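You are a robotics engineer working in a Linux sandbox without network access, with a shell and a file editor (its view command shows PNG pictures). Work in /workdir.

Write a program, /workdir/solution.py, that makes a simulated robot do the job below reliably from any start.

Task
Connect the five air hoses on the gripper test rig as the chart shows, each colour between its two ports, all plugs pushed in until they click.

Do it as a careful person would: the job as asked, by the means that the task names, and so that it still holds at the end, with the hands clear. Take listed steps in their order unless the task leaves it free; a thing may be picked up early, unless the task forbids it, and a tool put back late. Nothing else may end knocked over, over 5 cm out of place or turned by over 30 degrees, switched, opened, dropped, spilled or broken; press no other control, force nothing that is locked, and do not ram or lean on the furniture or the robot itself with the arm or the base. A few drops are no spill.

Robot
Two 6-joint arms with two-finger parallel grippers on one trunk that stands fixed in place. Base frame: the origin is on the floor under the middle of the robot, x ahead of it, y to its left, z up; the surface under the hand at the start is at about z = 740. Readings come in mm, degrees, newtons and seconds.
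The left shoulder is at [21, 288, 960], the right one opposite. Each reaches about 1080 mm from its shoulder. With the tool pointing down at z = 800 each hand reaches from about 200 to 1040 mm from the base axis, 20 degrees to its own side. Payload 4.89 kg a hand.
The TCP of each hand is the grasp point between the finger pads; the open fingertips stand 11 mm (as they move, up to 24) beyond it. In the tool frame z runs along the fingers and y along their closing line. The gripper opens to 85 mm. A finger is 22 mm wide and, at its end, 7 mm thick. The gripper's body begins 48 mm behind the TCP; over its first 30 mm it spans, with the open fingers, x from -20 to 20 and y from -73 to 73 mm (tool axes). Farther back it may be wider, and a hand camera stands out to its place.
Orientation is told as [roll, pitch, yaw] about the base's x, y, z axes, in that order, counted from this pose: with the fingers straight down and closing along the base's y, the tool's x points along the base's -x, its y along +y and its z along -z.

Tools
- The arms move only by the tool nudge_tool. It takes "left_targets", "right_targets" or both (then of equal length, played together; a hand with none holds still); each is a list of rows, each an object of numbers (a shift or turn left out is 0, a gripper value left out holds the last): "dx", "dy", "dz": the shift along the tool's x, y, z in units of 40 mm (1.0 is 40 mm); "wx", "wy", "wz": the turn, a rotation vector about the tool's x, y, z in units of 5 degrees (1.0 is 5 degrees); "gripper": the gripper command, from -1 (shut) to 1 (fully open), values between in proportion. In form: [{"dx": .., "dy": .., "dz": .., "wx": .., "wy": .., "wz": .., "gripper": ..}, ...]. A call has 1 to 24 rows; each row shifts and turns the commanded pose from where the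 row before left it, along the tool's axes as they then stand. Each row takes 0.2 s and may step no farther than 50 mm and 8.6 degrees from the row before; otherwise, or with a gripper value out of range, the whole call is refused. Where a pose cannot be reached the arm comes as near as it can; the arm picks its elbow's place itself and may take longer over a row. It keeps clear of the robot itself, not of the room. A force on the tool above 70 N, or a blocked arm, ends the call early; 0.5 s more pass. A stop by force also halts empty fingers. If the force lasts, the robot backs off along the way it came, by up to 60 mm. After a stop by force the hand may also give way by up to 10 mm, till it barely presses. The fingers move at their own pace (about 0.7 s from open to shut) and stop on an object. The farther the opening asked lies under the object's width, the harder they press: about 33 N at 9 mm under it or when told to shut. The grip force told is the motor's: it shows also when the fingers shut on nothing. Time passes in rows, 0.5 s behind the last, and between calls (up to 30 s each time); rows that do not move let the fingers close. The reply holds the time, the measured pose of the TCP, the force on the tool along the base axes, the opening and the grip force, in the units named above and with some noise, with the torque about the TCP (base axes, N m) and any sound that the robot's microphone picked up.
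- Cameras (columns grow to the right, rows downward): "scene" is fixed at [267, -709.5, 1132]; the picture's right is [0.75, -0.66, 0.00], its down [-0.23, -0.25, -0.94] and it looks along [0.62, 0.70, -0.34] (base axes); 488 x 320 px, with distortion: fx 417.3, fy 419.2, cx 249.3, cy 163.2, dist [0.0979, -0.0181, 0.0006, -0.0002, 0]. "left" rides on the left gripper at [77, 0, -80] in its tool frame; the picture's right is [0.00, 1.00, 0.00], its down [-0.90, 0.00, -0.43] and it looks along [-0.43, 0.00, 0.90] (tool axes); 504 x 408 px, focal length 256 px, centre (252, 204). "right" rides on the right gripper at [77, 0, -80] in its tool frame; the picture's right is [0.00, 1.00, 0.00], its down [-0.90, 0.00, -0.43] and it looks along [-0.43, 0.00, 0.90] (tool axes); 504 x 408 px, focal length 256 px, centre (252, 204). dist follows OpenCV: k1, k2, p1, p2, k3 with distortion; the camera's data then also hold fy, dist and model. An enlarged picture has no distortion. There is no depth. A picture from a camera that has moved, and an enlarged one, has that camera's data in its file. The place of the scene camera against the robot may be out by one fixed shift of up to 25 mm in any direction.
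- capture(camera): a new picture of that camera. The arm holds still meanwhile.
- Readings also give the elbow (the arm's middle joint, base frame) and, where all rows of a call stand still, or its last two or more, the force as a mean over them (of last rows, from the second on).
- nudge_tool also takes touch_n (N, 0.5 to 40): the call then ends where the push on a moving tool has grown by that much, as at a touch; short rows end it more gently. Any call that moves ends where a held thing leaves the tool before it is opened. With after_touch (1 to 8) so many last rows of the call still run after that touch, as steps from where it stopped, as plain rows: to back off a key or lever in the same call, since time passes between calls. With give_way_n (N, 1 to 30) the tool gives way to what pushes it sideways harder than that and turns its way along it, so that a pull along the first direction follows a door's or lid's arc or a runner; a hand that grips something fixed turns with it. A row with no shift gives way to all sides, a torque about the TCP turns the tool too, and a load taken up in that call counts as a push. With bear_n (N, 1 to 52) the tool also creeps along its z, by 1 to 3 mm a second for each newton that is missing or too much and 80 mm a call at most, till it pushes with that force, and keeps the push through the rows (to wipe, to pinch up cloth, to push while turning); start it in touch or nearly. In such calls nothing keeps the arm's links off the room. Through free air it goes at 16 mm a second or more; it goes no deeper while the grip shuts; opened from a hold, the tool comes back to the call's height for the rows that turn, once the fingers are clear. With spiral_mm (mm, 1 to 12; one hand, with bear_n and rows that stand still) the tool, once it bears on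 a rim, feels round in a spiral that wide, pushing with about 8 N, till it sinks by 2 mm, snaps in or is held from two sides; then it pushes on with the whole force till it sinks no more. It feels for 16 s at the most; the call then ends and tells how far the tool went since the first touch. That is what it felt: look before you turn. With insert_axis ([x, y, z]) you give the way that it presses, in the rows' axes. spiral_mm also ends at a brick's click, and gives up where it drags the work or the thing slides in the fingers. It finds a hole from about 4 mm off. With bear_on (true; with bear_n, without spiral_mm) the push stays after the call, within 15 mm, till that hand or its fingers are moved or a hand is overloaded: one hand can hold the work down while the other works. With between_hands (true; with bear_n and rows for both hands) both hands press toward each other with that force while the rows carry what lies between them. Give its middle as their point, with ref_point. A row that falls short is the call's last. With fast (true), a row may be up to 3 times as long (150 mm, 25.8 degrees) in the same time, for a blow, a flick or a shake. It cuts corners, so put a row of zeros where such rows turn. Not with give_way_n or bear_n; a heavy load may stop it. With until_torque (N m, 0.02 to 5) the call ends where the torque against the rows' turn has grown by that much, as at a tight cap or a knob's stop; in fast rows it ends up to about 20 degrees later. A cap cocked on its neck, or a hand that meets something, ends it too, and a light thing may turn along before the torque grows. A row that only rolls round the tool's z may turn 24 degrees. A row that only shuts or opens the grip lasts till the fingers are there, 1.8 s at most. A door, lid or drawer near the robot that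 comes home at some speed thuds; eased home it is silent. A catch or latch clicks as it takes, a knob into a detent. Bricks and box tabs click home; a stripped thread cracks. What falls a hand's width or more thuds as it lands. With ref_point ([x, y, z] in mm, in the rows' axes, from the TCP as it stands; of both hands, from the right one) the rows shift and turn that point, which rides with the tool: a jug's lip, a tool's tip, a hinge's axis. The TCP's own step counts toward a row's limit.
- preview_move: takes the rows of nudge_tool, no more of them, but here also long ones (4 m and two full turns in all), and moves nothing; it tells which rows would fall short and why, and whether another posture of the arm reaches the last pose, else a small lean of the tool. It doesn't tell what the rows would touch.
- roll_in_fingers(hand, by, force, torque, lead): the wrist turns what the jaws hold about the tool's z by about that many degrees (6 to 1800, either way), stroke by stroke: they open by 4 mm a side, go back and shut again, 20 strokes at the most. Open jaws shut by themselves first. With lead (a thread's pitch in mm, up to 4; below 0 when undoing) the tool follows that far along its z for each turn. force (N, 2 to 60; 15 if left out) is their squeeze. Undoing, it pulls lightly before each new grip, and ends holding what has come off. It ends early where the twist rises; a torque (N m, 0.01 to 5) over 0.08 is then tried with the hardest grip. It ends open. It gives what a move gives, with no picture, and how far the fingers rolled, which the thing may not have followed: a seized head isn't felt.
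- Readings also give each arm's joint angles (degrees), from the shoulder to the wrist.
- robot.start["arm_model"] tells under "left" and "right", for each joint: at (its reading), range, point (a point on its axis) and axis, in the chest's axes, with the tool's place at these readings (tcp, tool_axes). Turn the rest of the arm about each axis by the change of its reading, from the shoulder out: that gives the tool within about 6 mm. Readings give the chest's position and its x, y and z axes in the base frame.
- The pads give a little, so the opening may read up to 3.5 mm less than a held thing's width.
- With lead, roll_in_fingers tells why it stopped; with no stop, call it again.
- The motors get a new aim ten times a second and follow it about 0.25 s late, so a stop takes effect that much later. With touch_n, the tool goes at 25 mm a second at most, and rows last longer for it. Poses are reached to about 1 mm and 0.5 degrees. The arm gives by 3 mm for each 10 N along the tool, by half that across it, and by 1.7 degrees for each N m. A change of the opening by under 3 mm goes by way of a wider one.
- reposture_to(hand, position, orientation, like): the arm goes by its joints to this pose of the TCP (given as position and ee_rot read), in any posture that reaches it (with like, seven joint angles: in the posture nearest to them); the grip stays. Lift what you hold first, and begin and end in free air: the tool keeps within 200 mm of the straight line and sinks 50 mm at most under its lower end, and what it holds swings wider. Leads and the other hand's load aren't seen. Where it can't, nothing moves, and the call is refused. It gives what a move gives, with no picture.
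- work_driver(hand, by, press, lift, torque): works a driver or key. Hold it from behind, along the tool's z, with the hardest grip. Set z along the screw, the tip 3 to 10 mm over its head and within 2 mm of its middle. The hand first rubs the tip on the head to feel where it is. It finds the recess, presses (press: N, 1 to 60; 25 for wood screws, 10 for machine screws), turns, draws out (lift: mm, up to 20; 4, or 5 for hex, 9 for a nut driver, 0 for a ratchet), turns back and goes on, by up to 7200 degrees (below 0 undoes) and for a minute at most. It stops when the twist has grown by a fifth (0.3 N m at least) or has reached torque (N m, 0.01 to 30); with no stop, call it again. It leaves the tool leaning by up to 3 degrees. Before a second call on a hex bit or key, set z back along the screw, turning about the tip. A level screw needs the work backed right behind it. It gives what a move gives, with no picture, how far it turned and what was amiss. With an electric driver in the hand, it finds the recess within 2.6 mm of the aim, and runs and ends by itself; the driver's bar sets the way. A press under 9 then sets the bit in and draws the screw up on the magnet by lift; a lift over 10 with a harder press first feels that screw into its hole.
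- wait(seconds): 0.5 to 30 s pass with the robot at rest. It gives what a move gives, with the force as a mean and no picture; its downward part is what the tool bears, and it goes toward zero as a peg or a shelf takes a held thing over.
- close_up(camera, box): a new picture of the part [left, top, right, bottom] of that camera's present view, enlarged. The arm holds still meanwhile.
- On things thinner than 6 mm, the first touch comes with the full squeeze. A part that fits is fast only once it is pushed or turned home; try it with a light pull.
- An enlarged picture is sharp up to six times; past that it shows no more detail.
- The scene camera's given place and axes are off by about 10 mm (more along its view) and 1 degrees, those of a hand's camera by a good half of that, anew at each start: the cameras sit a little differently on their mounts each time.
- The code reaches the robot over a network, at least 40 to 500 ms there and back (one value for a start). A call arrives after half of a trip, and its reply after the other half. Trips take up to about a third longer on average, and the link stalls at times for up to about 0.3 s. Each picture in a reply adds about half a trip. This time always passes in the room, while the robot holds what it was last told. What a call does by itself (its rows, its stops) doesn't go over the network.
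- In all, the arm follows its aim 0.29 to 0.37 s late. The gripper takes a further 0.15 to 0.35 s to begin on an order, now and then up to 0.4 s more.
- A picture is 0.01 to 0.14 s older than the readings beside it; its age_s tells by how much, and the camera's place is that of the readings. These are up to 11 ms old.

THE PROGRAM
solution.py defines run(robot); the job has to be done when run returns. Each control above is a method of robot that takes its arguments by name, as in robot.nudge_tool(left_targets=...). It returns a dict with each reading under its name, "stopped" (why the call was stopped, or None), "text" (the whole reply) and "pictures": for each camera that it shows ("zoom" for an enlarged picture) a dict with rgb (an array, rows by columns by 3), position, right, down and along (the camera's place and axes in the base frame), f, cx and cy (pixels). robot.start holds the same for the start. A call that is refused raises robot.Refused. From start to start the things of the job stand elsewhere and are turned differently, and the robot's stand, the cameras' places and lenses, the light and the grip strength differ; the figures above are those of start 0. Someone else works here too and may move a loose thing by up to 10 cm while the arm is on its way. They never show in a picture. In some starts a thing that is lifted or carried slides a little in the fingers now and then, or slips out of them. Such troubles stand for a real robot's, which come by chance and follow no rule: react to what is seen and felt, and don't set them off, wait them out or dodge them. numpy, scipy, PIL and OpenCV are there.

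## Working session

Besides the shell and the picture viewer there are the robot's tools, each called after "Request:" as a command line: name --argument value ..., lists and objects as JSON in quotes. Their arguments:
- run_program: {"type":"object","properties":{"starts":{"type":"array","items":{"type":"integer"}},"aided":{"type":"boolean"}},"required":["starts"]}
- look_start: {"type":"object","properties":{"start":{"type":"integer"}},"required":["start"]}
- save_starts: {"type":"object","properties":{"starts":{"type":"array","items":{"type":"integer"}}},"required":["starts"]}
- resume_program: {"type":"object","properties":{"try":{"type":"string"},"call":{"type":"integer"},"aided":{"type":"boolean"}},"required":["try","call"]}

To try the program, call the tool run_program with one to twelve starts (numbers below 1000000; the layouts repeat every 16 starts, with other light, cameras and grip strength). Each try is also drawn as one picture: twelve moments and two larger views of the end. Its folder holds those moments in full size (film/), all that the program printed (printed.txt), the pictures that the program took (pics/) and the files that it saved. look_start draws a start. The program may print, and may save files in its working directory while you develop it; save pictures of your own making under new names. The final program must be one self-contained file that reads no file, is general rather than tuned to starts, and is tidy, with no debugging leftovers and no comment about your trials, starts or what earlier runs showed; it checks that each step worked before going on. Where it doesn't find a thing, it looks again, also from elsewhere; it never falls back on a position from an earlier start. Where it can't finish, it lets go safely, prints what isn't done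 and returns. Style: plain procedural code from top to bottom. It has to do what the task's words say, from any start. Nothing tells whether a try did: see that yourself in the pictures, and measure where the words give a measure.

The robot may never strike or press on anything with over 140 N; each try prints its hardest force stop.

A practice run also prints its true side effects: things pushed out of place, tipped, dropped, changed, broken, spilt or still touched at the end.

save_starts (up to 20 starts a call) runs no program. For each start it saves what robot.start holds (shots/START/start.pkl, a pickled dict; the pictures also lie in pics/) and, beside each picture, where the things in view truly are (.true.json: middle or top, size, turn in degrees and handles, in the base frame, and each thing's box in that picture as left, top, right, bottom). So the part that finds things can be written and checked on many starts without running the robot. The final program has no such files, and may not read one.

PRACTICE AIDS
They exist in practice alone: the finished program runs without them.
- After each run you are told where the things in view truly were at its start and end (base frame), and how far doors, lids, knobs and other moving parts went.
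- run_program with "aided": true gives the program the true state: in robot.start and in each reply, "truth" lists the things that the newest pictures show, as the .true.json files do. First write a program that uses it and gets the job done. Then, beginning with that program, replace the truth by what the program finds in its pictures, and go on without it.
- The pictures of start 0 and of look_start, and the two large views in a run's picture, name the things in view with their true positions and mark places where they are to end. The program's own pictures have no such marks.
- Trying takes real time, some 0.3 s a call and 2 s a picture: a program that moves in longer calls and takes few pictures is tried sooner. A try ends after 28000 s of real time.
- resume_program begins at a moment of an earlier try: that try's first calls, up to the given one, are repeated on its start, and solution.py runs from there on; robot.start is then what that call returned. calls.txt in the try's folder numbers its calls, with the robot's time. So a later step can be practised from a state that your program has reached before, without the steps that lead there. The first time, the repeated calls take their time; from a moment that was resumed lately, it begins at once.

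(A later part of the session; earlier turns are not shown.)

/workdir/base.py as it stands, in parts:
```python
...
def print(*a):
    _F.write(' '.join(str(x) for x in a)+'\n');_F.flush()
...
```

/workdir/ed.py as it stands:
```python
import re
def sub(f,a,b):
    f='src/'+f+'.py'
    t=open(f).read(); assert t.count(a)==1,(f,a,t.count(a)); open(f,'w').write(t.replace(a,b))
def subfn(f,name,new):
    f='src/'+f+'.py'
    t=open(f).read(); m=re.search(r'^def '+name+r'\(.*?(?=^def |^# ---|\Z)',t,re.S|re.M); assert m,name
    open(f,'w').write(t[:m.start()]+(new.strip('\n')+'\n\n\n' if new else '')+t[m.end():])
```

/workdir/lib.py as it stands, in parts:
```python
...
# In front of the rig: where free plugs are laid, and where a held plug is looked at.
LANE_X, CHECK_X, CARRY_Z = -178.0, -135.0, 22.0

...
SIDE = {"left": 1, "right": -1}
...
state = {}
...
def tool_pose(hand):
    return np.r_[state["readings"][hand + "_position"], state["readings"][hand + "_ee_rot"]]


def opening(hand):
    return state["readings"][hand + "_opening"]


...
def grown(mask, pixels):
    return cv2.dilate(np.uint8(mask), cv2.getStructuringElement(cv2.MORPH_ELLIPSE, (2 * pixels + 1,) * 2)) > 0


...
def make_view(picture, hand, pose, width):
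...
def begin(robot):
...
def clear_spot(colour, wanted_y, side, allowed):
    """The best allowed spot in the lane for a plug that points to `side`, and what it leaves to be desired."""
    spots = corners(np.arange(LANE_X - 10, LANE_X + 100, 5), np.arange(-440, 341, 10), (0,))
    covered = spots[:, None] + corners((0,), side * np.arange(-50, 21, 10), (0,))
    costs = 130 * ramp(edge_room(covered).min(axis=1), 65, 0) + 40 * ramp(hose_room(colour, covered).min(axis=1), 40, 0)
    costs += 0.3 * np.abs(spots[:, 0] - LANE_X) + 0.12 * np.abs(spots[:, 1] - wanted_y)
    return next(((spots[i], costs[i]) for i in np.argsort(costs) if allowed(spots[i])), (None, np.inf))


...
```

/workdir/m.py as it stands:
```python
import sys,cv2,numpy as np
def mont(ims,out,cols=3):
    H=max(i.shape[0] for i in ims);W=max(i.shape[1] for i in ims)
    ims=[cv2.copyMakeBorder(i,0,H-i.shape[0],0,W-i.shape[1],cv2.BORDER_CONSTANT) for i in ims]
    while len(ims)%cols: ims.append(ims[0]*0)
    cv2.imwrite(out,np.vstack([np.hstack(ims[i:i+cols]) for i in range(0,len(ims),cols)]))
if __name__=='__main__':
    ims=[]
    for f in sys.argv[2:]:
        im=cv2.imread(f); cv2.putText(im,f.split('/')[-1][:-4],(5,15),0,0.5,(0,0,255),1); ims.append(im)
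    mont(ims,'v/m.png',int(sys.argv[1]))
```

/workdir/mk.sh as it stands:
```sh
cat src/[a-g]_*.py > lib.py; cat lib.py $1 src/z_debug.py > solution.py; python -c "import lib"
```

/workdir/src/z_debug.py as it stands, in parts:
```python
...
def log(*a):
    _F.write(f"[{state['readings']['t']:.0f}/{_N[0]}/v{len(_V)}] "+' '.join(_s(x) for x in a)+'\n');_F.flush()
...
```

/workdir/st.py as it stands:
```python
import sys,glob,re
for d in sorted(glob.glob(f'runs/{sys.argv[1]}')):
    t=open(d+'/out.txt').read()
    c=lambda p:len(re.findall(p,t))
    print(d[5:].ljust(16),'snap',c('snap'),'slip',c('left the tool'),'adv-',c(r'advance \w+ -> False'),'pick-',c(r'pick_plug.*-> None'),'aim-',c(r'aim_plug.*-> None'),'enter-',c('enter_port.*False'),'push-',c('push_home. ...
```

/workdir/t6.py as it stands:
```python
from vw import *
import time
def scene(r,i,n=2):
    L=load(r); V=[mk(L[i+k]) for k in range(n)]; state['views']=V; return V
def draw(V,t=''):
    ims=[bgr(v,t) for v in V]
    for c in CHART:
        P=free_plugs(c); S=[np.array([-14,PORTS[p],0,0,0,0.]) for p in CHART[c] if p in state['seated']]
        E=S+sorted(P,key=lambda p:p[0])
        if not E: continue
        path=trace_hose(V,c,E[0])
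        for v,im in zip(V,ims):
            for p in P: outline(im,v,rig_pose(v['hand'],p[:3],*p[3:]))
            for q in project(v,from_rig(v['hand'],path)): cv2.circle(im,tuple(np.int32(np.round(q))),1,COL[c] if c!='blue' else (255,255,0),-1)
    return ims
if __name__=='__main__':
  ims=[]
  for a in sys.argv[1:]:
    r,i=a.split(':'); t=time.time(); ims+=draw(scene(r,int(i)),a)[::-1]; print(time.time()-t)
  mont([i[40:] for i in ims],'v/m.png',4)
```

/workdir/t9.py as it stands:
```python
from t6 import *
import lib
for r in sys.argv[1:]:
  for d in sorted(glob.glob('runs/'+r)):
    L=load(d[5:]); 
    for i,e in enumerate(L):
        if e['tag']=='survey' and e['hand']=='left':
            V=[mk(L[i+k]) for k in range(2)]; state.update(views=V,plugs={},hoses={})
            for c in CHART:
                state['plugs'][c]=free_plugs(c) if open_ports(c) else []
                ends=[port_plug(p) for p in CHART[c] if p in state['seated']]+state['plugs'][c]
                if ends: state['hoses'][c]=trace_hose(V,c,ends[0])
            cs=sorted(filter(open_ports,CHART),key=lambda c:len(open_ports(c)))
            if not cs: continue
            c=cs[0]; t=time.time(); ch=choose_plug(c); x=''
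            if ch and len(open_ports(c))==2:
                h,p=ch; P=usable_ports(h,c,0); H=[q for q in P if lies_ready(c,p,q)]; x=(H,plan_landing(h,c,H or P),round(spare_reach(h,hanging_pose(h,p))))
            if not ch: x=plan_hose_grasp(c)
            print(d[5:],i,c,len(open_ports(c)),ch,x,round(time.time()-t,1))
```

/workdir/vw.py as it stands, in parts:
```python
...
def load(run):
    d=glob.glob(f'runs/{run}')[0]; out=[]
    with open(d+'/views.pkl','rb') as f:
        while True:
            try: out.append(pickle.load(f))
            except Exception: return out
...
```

```bash
cd /workdir && python st.py '017*' | cut -c1-96; grep -hE "pop|left the tool" runs/017*/out.txt | cut -c1-200; grep -c INJECT runs/017*/out.txt | cut -d: -f2 | tr '\n' ' '; grep -vE "touch_n|held_plug|enter_port|snap|push_home|covered|look_cl" runs/017_start102/out.txt | grep -E "red|INJ|!" | cut -c1-170 | head -16; for d in runs/017*; do echo $d; grep -E "INJECT" $d/out.txt | sed -E 's/INJECT \(//; s/\) / /; s/\.[0-9]*//g' | awk '{print $1,$2,$4,$5,$6,$7,$NF}' | tr '\n' ';'; echo; done
```

```text
017_start100     snap 10 slip 0 adv- 5 pick- 0 aim- 1 enter- 1 push- 0 spiral 0 hose 0 again 0 o
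017_start101     snap 10 slip 0 adv- 5 pick- 0 aim- 1 enter- 0 push- 0 spiral 1 hose 0 again 0 o
017_start102     snap 8 slip 0 adv- 15 pick- 0 aim- 0 enter- 1 push- 0 spiral 2 hose 10 again 0 
Not done: the red hose is not in GRIPPER SHUT.

017_start103     snap 10 slip 0 adv- 5 pick- 0 aim- 2 enter- 1 push- 0 spiral 0 hose 0 again 0 o
017_start104     snap 10 slip 0 adv- 5 pick- 0 aim- 0 enter- 1 push- 0 spiral 2 hose 0 again 0 o
017_start105     snap 10 slip 0 adv- 6 pick- 0 aim- 0 enter- 1 push- 0 spiral 1 hose 0 again 0 o
017_start106     snap 10 slip 0 adv- 5 pick- 0 aim- 0 enter- 1 push- 0 spiral 1 hose 0 again 0 o
017_start107     snap 10 slip 0 adv- 5 pick- 0 aim- 0 enter- 0 push- 0 spiral 0 hose 0 again 0 o
017_start108     snap 10 slip 0 adv- 5 pick- 0 aim- 2 enter- 1 push- 0 spiral 0 hose 0 again 0 o
017_start109     snap 10 slip 0 adv- 5 pick- 0 aim- 0 enter- 1 push- 0 spiral 0 hose 0 again 0 o
4 4 4 4 4 4 4 4 4 4 [218/104/v26] INJECT (hang_and_lay f) [-135.9 268. 42. 0.2 -9.9 -174.9]
[411/181/v42] choose_plug red -> (right [-186.9 -339.3 -36.9 0. 0. 177.3])
[437/190/v44] pick_plug right red [-186.9 -339.3 -36.9 0. 0. 177.3] -> ([-186.8 -340. -36.9 0. 0. 175.9] 0) op 17.50
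[471/198/v44] ! (heard: thud) [ 676.3 -176.2 1077. ] [ -0.2 -10.1 84. ]
[475/199/v44] INJECT (hang_and_lay f) [-160.6 -91.6 292.4 -0.2 -10.1 84. ]
[480/201/v44] advance red -> False
[483/205/v47] choose_plug red -> (right [-184.4 -187.7 -36.9 0. 0. 89.9])
[510/215/v49] pick_plug right red [-184.4 -187.7 -36.9 0. 0. 89.9] -> ([-184.9 -187.3 -36.9 0. 0. 87.9] 0) op 17.70
[530/221/v49] ! (heard: thud, thud, thud) [ 676.3 -178.3 1108.8] [ 0.1 -10. 83.4]
[534/222/v49] INJECT (hang_and_lay f) [-160.6 -93.6 324.2 0.1 -10. 83.4]
[539/224/v49] advance red -> False
[606/250/v54] ! (the right tool went since the first touch: [12.3, -0.2, 1.1] stopped in row 3 (right hand): it sank and bears again, or is held from two sides; the comma
[891/364/v76] choose_plug red -> None
[908/376/v82] choose_plug red -> None
[908/376/v82] fetch_by_hose red -> None
[908/376/v82] advance red -> False
runs/017_start100
[573/244/v51] enter_port [-101 -0 41 0 0];[647/270/v55] aim_plug [-140 -0 42 0 3];[689/290/v59] hang_and_lay [-196 -241 66 -0 -64];[904/387/v78] connect_plug [-149 250 17 0 66];
runs/017_start101
[77/54/v17] aim_plug [-115 -213 45 -0 -23];[229/130/v33] hang_and_lay [ -53 -316 140 161];[397/205/v49] hang_and_lay [-159 -214 329 -0 83];[695/334/v76] hang_and_lay [-161 124 314 0 -83];
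runs/017_start102
[218/104/v26] hang_and_lay [-135 268 42 0 -174];[475/199/v44] hang_and_lay [-160 -91 292 -0 ];[534/222/v49] hang_and_lay [-160 -93 324 0 83];[747/305/v64] enter_port [-107 152 39 0 ];
runs/017_start103
[98/58/v16] aim_plug [-138 -215 46 0 -42];[169/97/v25] connect_plug [-161 11 18 -0 95];[311/161/v38] aim_plug [-144 -168 43 0 -15];[587/287/v67] enter_port [-72 116 41 -0 0];
runs/017_start104
[86/54/v16] hang_and_lay [-88 21 264 0 97];[152/79/v21] enter_port [ -64 -209 41 0];[312/151/v35] hang_and_lay [-169 286 6 -0 -173];[376/175/v39] hang_and_lay [-160 72 285 0 -83];
runs/017_start105
[86/56/v17] enter_port [-101 -207 40 -0 0];[268/142/v36] hang_and_lay [-166 227 69 -0 -170];[605/278/v64] hang_and_lay [-161 -212 280 0 83];[758/346/v78] hang_and_lay [ -89 229 261 -177];
runs/017_start106
[151/81/v21] connect_plug [-189 -0 50 0 106];[194/102/v26] enter_port [-92 -67 42 0 0];[282/146/v35] hang_and_lay [-107 264 237 0 -178];[649/297/v63] hang_and_lay [-136 10 52 0 83];
runs/017_start107
[428/175/v40] hang_and_lay [-145 51 130 0 83];[467/192/v44] connect_plug [-149 108 0 0 85];[560/231/v53] connect_plug [-184 -96 33 -0 -107];[786/317/v72] hang_and_lay [ -54 213 74 -174];
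runs/017_start108
[309/149/v36] enter_port [-85 -34 40 -0 -0];[341/167/v40] aim_plug [-133 -27 43 0 ];[456/214/v49] aim_plug [-139 122 45 0 31];[727/331/v73] hang_and_lay [-148 156 153 0 82];
runs/017_start109
[87/54/v16] hang_and_lay [-132 -130 222 0 -106];[212/115/v30] hang_and_lay [-133 245 70 0 -177];[499/241/v56] enter_port [-65 68 40 0 0];[597/287/v67] hang_and_lay [-132 -146 363 0 23];
```

```bash
cd /workdir && python - <<'E'
from ed import *
sub('a_head','LANE_X, CHECK_X, CARRY_Z = -178.0, -135.0, 22.0','LANE_X, CHECK_X, CARRY_Z = -135.0, -135.0, 22.0')
sub('e_plan','np.arange(LANE_X - 10, LANE_X + 100, 5)','np.arange(LANE_X - 50, LANE_X + 55, 5)')
sub('e_plan','side * np.arange(-50, 21, 10)','side * np.arange(-70, 21, 10)')
E
sh mk.sh; for s in 10 4; do python t9.py 015_start$s > v/t9_$s.txt 2>&1 & done; wait; cat v/t9_10.txt v/t9_4.txt | grep " 2 (" | sed 's/np.float64//g; s/array//g; s/  */ /g; s/, -36.9, 0. , 0. //' | cut -c1-200
```

```text
015_start10 12 yellow 2 ('right', ([ -63.4, -198. , -96.6])) ([], ((0.12), 'LIFT DOWN', ([-135., 70., 0.]), (1.0)), 28) 0.9
015_start10 22 green 2 ('left', ([-130.9, 247. , 180. ])) ([], ((70.24), None, ([-135., 140., 0.]), 1), -50) 0.7
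015_start10 26 green 2 ('right', ([-167.7, -152.7, -95.4])) (['LIFT UP'], ((0.12), 'LIFT UP', ([-135., 110., 0.]), (1.0)), 80) 1.1
015_start10 36 red 2 ('right', ([-176.8, -319.6, -178.7])) ([], ((10.21050679893236), 'GRIPPER SHUT', ([-165., -160., 0.]), (-1.0)), 31) 1.5
015_start10 46 black 2 ('right', ([-159.7, -265. , -173.8])) ([], ((2.93091947319288), 'VALVE 3', ([-140., -280., 0.]), (-1.0)), 17) 1.0
015_start10 56 blue 2 ('left', ([-91.5, 191.3, 179.5])) ([], ((15.36), 'VALVE 1', ([-135., 220., 0.]), (1.0)), -69) 2.1
015_start4 12 yellow 2 ('right', ([-143. , -140.2, -106.2])) ([], ((0.12), 'LIFT DOWN', ([-135., 70., 0.]), (1.0)), 34) 1.8
015_start4 22 green 2 ('left', ([-153.9, 258.5, -175.9])) ([], ((70.24), None, ([-135., 140., 0.]), 1), -17) 1.5
015_start4 26 green 2 ('right', ([-167.8, -158.5, -94.7])) (['LIFT UP'], ((0.12), 'LIFT UP', ([-135., 110., 0.]), (1.0)), 65) 2.0
015_start4 36 red 2 ('right', ([-139.1, -323.3, 173.3])) ([], ((9.735808105726345), 'GRIPPER SHUT', ([-165., -160., 0.]), (-1.0)), 1) 1.6
015_start4 46 black 2 ('right', ([-180.9, -235.9, 174. ])) ([], ((3.0), 'VALVE 3', ([-145., -280., 0.]), (-1.0)), 32) 1.9
015_start4 51 black 2 ('right', ([-175.7, 12.3, 88.7])) (['VALVE 3'], ((1.2), 'VALVE 3', ([-135., -290., 0.]), (-1.0)), 119) 0.7
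015_start4 61 blue 2 ('left', ([-183.5, 206.9, -177.3])) ([], ((15.36), 'VALVE 1', ([-135., 220., 0.]), (1.0)), -9) 1.3
```

Request:
save_starts --starts '[200,201,202,203,204,205,206,207,208,209,210,211,212,213,214,215,216,217,218,219]'

```text
shots/200: start.pkl, pics/000_scene.true.json, pics/000_right.true.json, pics/000_left.true.json
shots/201: start.pkl, pics/000_scene.true.json, pics/000_right.true.json, pics/000_left.true.json
shots/202: start.pkl, pics/000_scene.true.json, pics/000_right.true.json, pics/000_left.true.json
shots/203: start.pkl, pics/000_scene.true.json, pics/000_right.true.json, pics/000_left.true.json
shots/204: start.pkl, pics/000_scene.true.json, pics/000_right.true.json, pics/000_left.true.json
shots/205: start.pkl, pics/000_scene.true.json, pics/000_right.true.json, pics/000_left.true.json
shots/206: start.pkl, pics/000_scene.true.json, pics/000_right.true.json, pics/000_left.true.json
shots/207: start.pkl, pics/000_scene.true.json, pics/000_right.true.json, pics/000_left.true.json
shots/208: start.pkl, pics/000_scene.true.json, pics/000_right.true.json, pics/000_left.true.json
shots/209: start.pkl, pics/000_scene.true.json, pics/000_right.true.json, pics/000_left.true.json
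shots/210: start.pkl, pics/000_scene.true.json, pics/000_right.true.json, pics/000_left.true.json
shots/211: start.pkl, pics/000_scene.true.json, pics/000_right.true.json, pics/000_left.true.json
shots/212: start.pkl, pics/000_scene.true.json, pics/000_right.true.json, pics/000_left.true.json
shots/213: start.pkl, pics/000_scene.true.json, pics/000_right.true.json, pics/000_left.true.json
shots/214: start.pkl, pics/000_scene.true.json, pics/000_right.true.json, pics/000_left.true.json
shots/215: start.pkl, pics/000_scene.true.json, pics/000_right.true.json, pics/000_left.true.json
shots/216: start.pkl, pics/000_scene.true.json, pics/000_right.true.json, pics/000_left.true.json
shots/217: start.pkl, pics/000_scene.true.json, pics/000_right.true.json, pics/000_left.true.json
shots/218: start.pkl, pics/000_scene.true.json, pics/000_right.true.json, pics/000_left.true.json
shots/219: start.pkl, pics/000_scene.true.json, pics/000_right.true.json, pics/000_left.true.json
```

Request:
save_starts --starts '[220,221,222,223,224,225,226,227,228,229,230,231,232,233,234,235,236,237,238,239]'

```text
shots/220: start.pkl, pics/000_scene.true.json, pics/000_right.true.json, pics/000_left.true.json
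shots/221: start.pkl, pics/000_scene.true.json, pics/000_right.true.json, pics/000_left.true.json
shots/222: start.pkl, pics/000_scene.true.json, pics/000_right.true.json, pics/000_left.true.json
shots/223: start.pkl, pics/000_scene.true.json, pics/000_right.true.json, pics/000_left.true.json
shots/224: start.pkl, pics/000_scene.true.json, pics/000_right.true.json, pics/000_left.true.json
shots/225: start.pkl, pics/000_scene.true.json, pics/000_right.true.json, pics/000_left.true.json
shots/226: start.pkl, pics/000_scene.true.json, pics/000_right.true.json, pics/000_left.true.json
shots/227: start.pkl, pics/000_scene.true.json, pics/000_right.true.json, pics/000_left.true.json
shots/228: start.pkl, pics/000_scene.true.json, pics/000_right.true.json, pics/000_left.true.json
shots/229: start.pkl, pics/000_scene.true.json, pics/000_right.true.json, pics/000_left.true.json
shots/230: start.pkl, pics/000_scene.true.json, pics/000_right.true.json, pics/000_left.true.json
shots/231: start.pkl, pics/000_scene.true.json, pics/000_right.true.json, pics/000_left.true.json
shots/232: start.pkl, pics/000_scene.true.json, pics/000_right.true.json, pics/000_left.true.json
shots/233: start.pkl, pics/000_scene.true.json, pics/000_right.true.json, pics/000_left.true.json
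shots/234: start.pkl, pics/000_scene.true.json, pics/000_right.true.json, pics/000_left.true.json
shots/235: start.pkl, pics/000_scene.true.json, pics/000_right.true.json, pics/000_left.true.json
shots/236: start.pkl, pics/000_scene.true.json, pics/000_right.true.json, pics/000_left.true.json
shots/237: start.pkl, pics/000_scene.true.json, pics/000_right.true.json, pics/000_left.true.json
shots/238: start.pkl, pics/000_scene.true.json, pics/000_right.true.json, pics/000_left.true.json
shots/239: start.pkl, pics/000_scene.true.json, pics/000_right.true.json, pics/000_left.true.json
```

Request:
save_starts --starts '[240,241,242,243,244,245,246,247,248,249,250,251,252,253,254,255,256,257,258,259]'

```text
shots/240: start.pkl, pics/000_scene.true.json, pics/000_right.true.json, pics/000_left.true.json
shots/241: start.pkl, pics/000_scene.true.json, pics/000_right.true.json, pics/000_left.true.json
shots/242: start.pkl, pics/000_scene.true.json, pics/000_right.true.json, pics/000_left.true.json
shots/243: start.pkl, pics/000_scene.true.json, pics/000_right.true.json, pics/000_left.true.json
shots/244: start.pkl, pics/000_scene.true.json, pics/000_right.true.json, pics/000_left.true.json
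shots/245: start.pkl, pics/000_scene.true.json, pics/000_right.true.json, pics/000_left.true.json
shots/246: start.pkl, pics/000_scene.true.json, pics/000_right.true.json, pics/000_left.true.json
shots/247: start.pkl, pics/000_scene.true.json, pics/000_right.true.json, pics/000_left.true.json
shots/248: start.pkl, pics/000_scene.true.json, pics/000_right.true.json, pics/000_left.true.json
shots/249: start.pkl, pics/000_scene.true.json, pics/000_right.true.json, pics/000_left.true.json
shots/250: start.pkl, pics/000_scene.true.json, pics/000_right.true.json, pics/000_left.true.json
shots/251: start.pkl, pics/000_scene.true.json, pics/000_right.true.json, pics/000_left.true.json
shots/252: start.pkl, pics/000_scene.true.json, pics/000_right.true.json, pics/000_left.true.json
shots/253: start.pkl, pics/000_scene.true.json, pics/000_right.true.json, pics/000_left.true.json
shots/254: start.pkl, pics/000_scene.true.json, pics/000_right.true.json, pics/000_left.true.json
shots/255: start.pkl, pics/000_scene.true.json, pics/000_right.true.json, pics/000_left.true.json
shots/256: start.pkl, pics/000_scene.true.json, pics/000_right.true.json, pics/000_left.true.json
shots/257: start.pkl, pics/000_scene.true.json, pics/000_right.true.json, pics/000_left.true.json
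shots/258: start.pkl, pics/000_scene.true.json, pics/000_right.true.json, pics/000_left.true.json
shots/259: start.pkl, pics/000_scene.true.json, pics/000_right.true.json, pics/000_left.true.json
```

Request:
save_starts --starts '[260,261,262,263,264,265,266,267,268,269,270,271,272,273,274,275,276,277,278,279]'

```text
shots/260: start.pkl, pics/000_scene.true.json, pics/000_right.true.json, pics/000_left.true.json
shots/261: start.pkl, pics/000_scene.true.json, pics/000_right.true.json, pics/000_left.true.json
shots/262: start.pkl, pics/000_scene.true.json, pics/000_right.true.json, pics/000_left.true.json
shots/263: start.pkl, pics/000_scene.true.json, pics/000_right.true.json, pics/000_left.true.json
shots/264: start.pkl, pics/000_scene.true.json, pics/000_right.true.json, pics/000_left.true.json
shots/265: start.pkl, pics/000_scene.true.json, pics/000_right.true.json, pics/000_left.true.json
shots/266: start.pkl, pics/000_scene.true.json, pics/000_right.true.json, pics/000_left.true.json
shots/267: start.pkl, pics/000_scene.true.json, pics/000_right.true.json, pics/000_left.true.json
shots/268: start.pkl, pics/000_scene.true.json, pics/000_right.true.json, pics/000_left.true.json
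shots/269: start.pkl, pics/000_scene.true.json, pics/000_right.true.json, pics/000_left.true.json
shots/270: start.pkl, pics/000_scene.true.json, pics/000_right.true.json, pics/000_left.true.json
shots/271: start.pkl, pics/000_scene.true.json, pics/000_right.true.json, pics/000_left.true.json
shots/272: start.pkl, pics/000_scene.true.json, pics/000_right.true.json, pics/000_left.true.json
shots/273: start.pkl, pics/000_scene.true.json, pics/000_right.true.json, pics/000_left.true.json
shots/274: start.pkl, pics/000_scene.true.json, pics/000_right.true.json, pics/000_left.true.json
shots/275: start.pkl, pics/000_scene.true.json, pics/000_right.true.json, pics/000_left.true.json
shots/276: start.pkl, pics/000_scene.true.json, pics/000_right.true.json, pics/000_left.true.json
shots/277: start.pkl, pics/000_scene.true.json, pics/000_right.true.json, pics/000_left.true.json
shots/278: start.pkl, pics/000_scene.true.json, pics/000_right.true.json, pics/000_left.true.json
shots/279: start.pkl, pics/000_scene.true.json, pics/000_right.true.json, pics/000_left.true.json
```

Request:
save_starts --starts '[280,281,282,283,284,285,286,287,288,289,290,291,292,293,294,295,296,297,298,299]'

```text
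shots/280: start.pkl, pics/000_scene.true.json, pics/000_right.true.json, pics/000_left.true.json
shots/281: start.pkl, pics/000_scene.true.json, pics/000_right.true.json, pics/000_left.true.json
shots/282: start.pkl, pics/000_scene.true.json, pics/000_right.true.json, pics/000_left.true.json
shots/283: start.pkl, pics/000_scene.true.json, pics/000_right.true.json, pics/000_left.true.json
shots/284: start.pkl, pics/000_scene.true.json, pics/000_right.true.json, pics/000_left.true.json
shots/285: start.pkl, pics/000_scene.true.json, pics/000_right.true.json, pics/000_left.true.json
shots/286: start.pkl, pics/000_scene.true.json, pics/000_right.true.json, pics/000_left.true.json
shots/287: start.pkl, pics/000_scene.true.json, pics/000_right.true.json, pics/000_left.true.json
shots/288: start.pkl, pics/000_scene.true.json, pics/000_right.true.json, pics/000_left.true.json
shots/289: start.pkl, pics/000_scene.true.json, pics/000_right.true.json, pics/000_left.true.json
shots/290: start.pkl, pics/000_scene.true.json, pics/000_right.true.json, pics/000_left.true.json
shots/291: start.pkl, pics/000_scene.true.json, pics/000_right.true.json, pics/000_left.true.json
shots/292: start.pkl, pics/000_scene.true.json, pics/000_right.true.json, pics/000_left.true.json
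shots/293: start.pkl, pics/000_scene.true.json, pics/000_right.true.json, pics/000_left.true.json
shots/294: start.pkl, pics/000_scene.true.json, pics/000_right.true.json, pics/000_left.true.json
shots/295: start.pkl, pics/000_scene.true.json, pics/000_right.true.json, pics/000_left.true.json
shots/296: start.pkl, pics/000_scene.true.json, pics/000_right.true.json, pics/000_left.true.json
shots/297: start.pkl, pics/000_scene.true.json, pics/000_right.true.json, pics/000_left.true.json
shots/298: start.pkl, pics/000_scene.true.json, pics/000_right.true.json, pics/000_left.true.json
shots/299: start.pkl, pics/000_scene.true.json, pics/000_right.true.json, pics/000_left.true.json
```

```bash
cd /workdir && cat > ex.py <<'E'
from vw import *
import os
class R: pass
rows=[]
for s in sorted(map(int,os.listdir('shots'))):
    r=R(); r.start=pickle.load(open(f'shots/{s}/start.pkl','rb')); begin(r)
    for h in SIDE:
        v=make_view(r.start['pictures'][h],h,tool_pose(h),opening(h))
        m=(v['mat']>0)&(v['clear']>0); m=~grown(~m,4)
        if m.sum()<500: print('few',s,h,m.sum()); continue
        rgb=v['rgb'].astype(np.float32); med=np.median(rgb[m],axis=0)
        nz=(rgb-cv2.GaussianBlur(rgb,(0,0),1.5))[m].std()/med[1]*100
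        g=np.log(rgb[...,1]+10); e=lambda s:np.percentile(np.hypot(cv2.Sobel(s,-1,1,0),cv2.Sobel(s,-1,0,1)),99.5)
        rows.append((s,h,med[1],*state['mat'][h],nz,e(g)/e(cv2.GaussianBlur(g,(0,0),2)),np.linalg.norm(state['mat'][h]),v['f'],*r.start['chest position']))
A=np.array([r[2:] for r in rows])
for k,n in enumerate('light rg bg noise sharp sat f cx cy cz'.split()):
    o=np.argsort(A[:,k]); f=lambda i:f'{rows[i][0]}{rows[i][1][0]}:{A[i,k]:.2f}'
    print(n,*map(f,o[:5]),'|',f'{np.median(A[:,k]):.2f}','|',*map(f,o[-5:]))
E
python ex.py
```

```text
light 256r:104.00 242l:106.00 249l:108.00 257r:112.00 213r:113.00 | 146.50 | 262l:190.00 276r:193.00 258l:201.00 254l:204.00 231l:255.00
rg 245r:-0.26 7r:-0.25 285l:-0.24 265l:-0.22 206r:-0.22 | -0.14 | 214r:-0.07 240r:-0.07 298l:-0.07 205l:-0.05 231l:-0.00
bg 205l:-0.21 295r:-0.19 214l:-0.18 214r:-0.18 227l:-0.18 | -0.11 | 280l:-0.03 285l:-0.02 7r:-0.02 265l:-0.01 231l:-0.00
noise 5l:0.49 233l:0.55 205l:0.56 248l:0.56 247l:0.58 | 1.45 | 262r:3.29 242r:3.33 231r:3.37 274r:3.85 296r:4.00
sharp 273r:1.77 229r:1.81 247l:1.81 211r:1.81 234l:1.83 | 2.35 | 15r:3.32 274l:3.37 8l:3.43 263l:3.79 4r:4.22
sat 231l:0.00 298l:0.13 263l:0.13 242l:0.14 263r:0.14 | 0.18 | 265l:0.22 206r:0.22 285l:0.25 7r:0.25 245r:0.26
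f 0l:255.50 0r:255.50 1l:255.50 1r:255.50 2l:255.50 | 255.50 | 297r:255.50 298l:255.50 298r:255.50 299l:255.50 299r:255.50
cx 297l:-0.30 297r:-0.30 8r:-0.20 8l:-0.20 224l:-0.20 | 0.00 | 267l:0.20 271l:0.20 271r:0.20 280r:0.20 280l:0.20
cy 3l:-0.20 3r:-0.20 4r:-0.20 4l:-0.20 200r:-0.20 | 0.00 | 240r:0.20 293l:0.20 293r:0.20 0r:0.30 0l:0.30
cz 210r:959.70 210l:959.70 0l:959.80 0r:959.80 10l:959.80 | 960.00 | 206r:960.20 257l:960.20 257r:960.20 220r:960.30 220l:960.30
```

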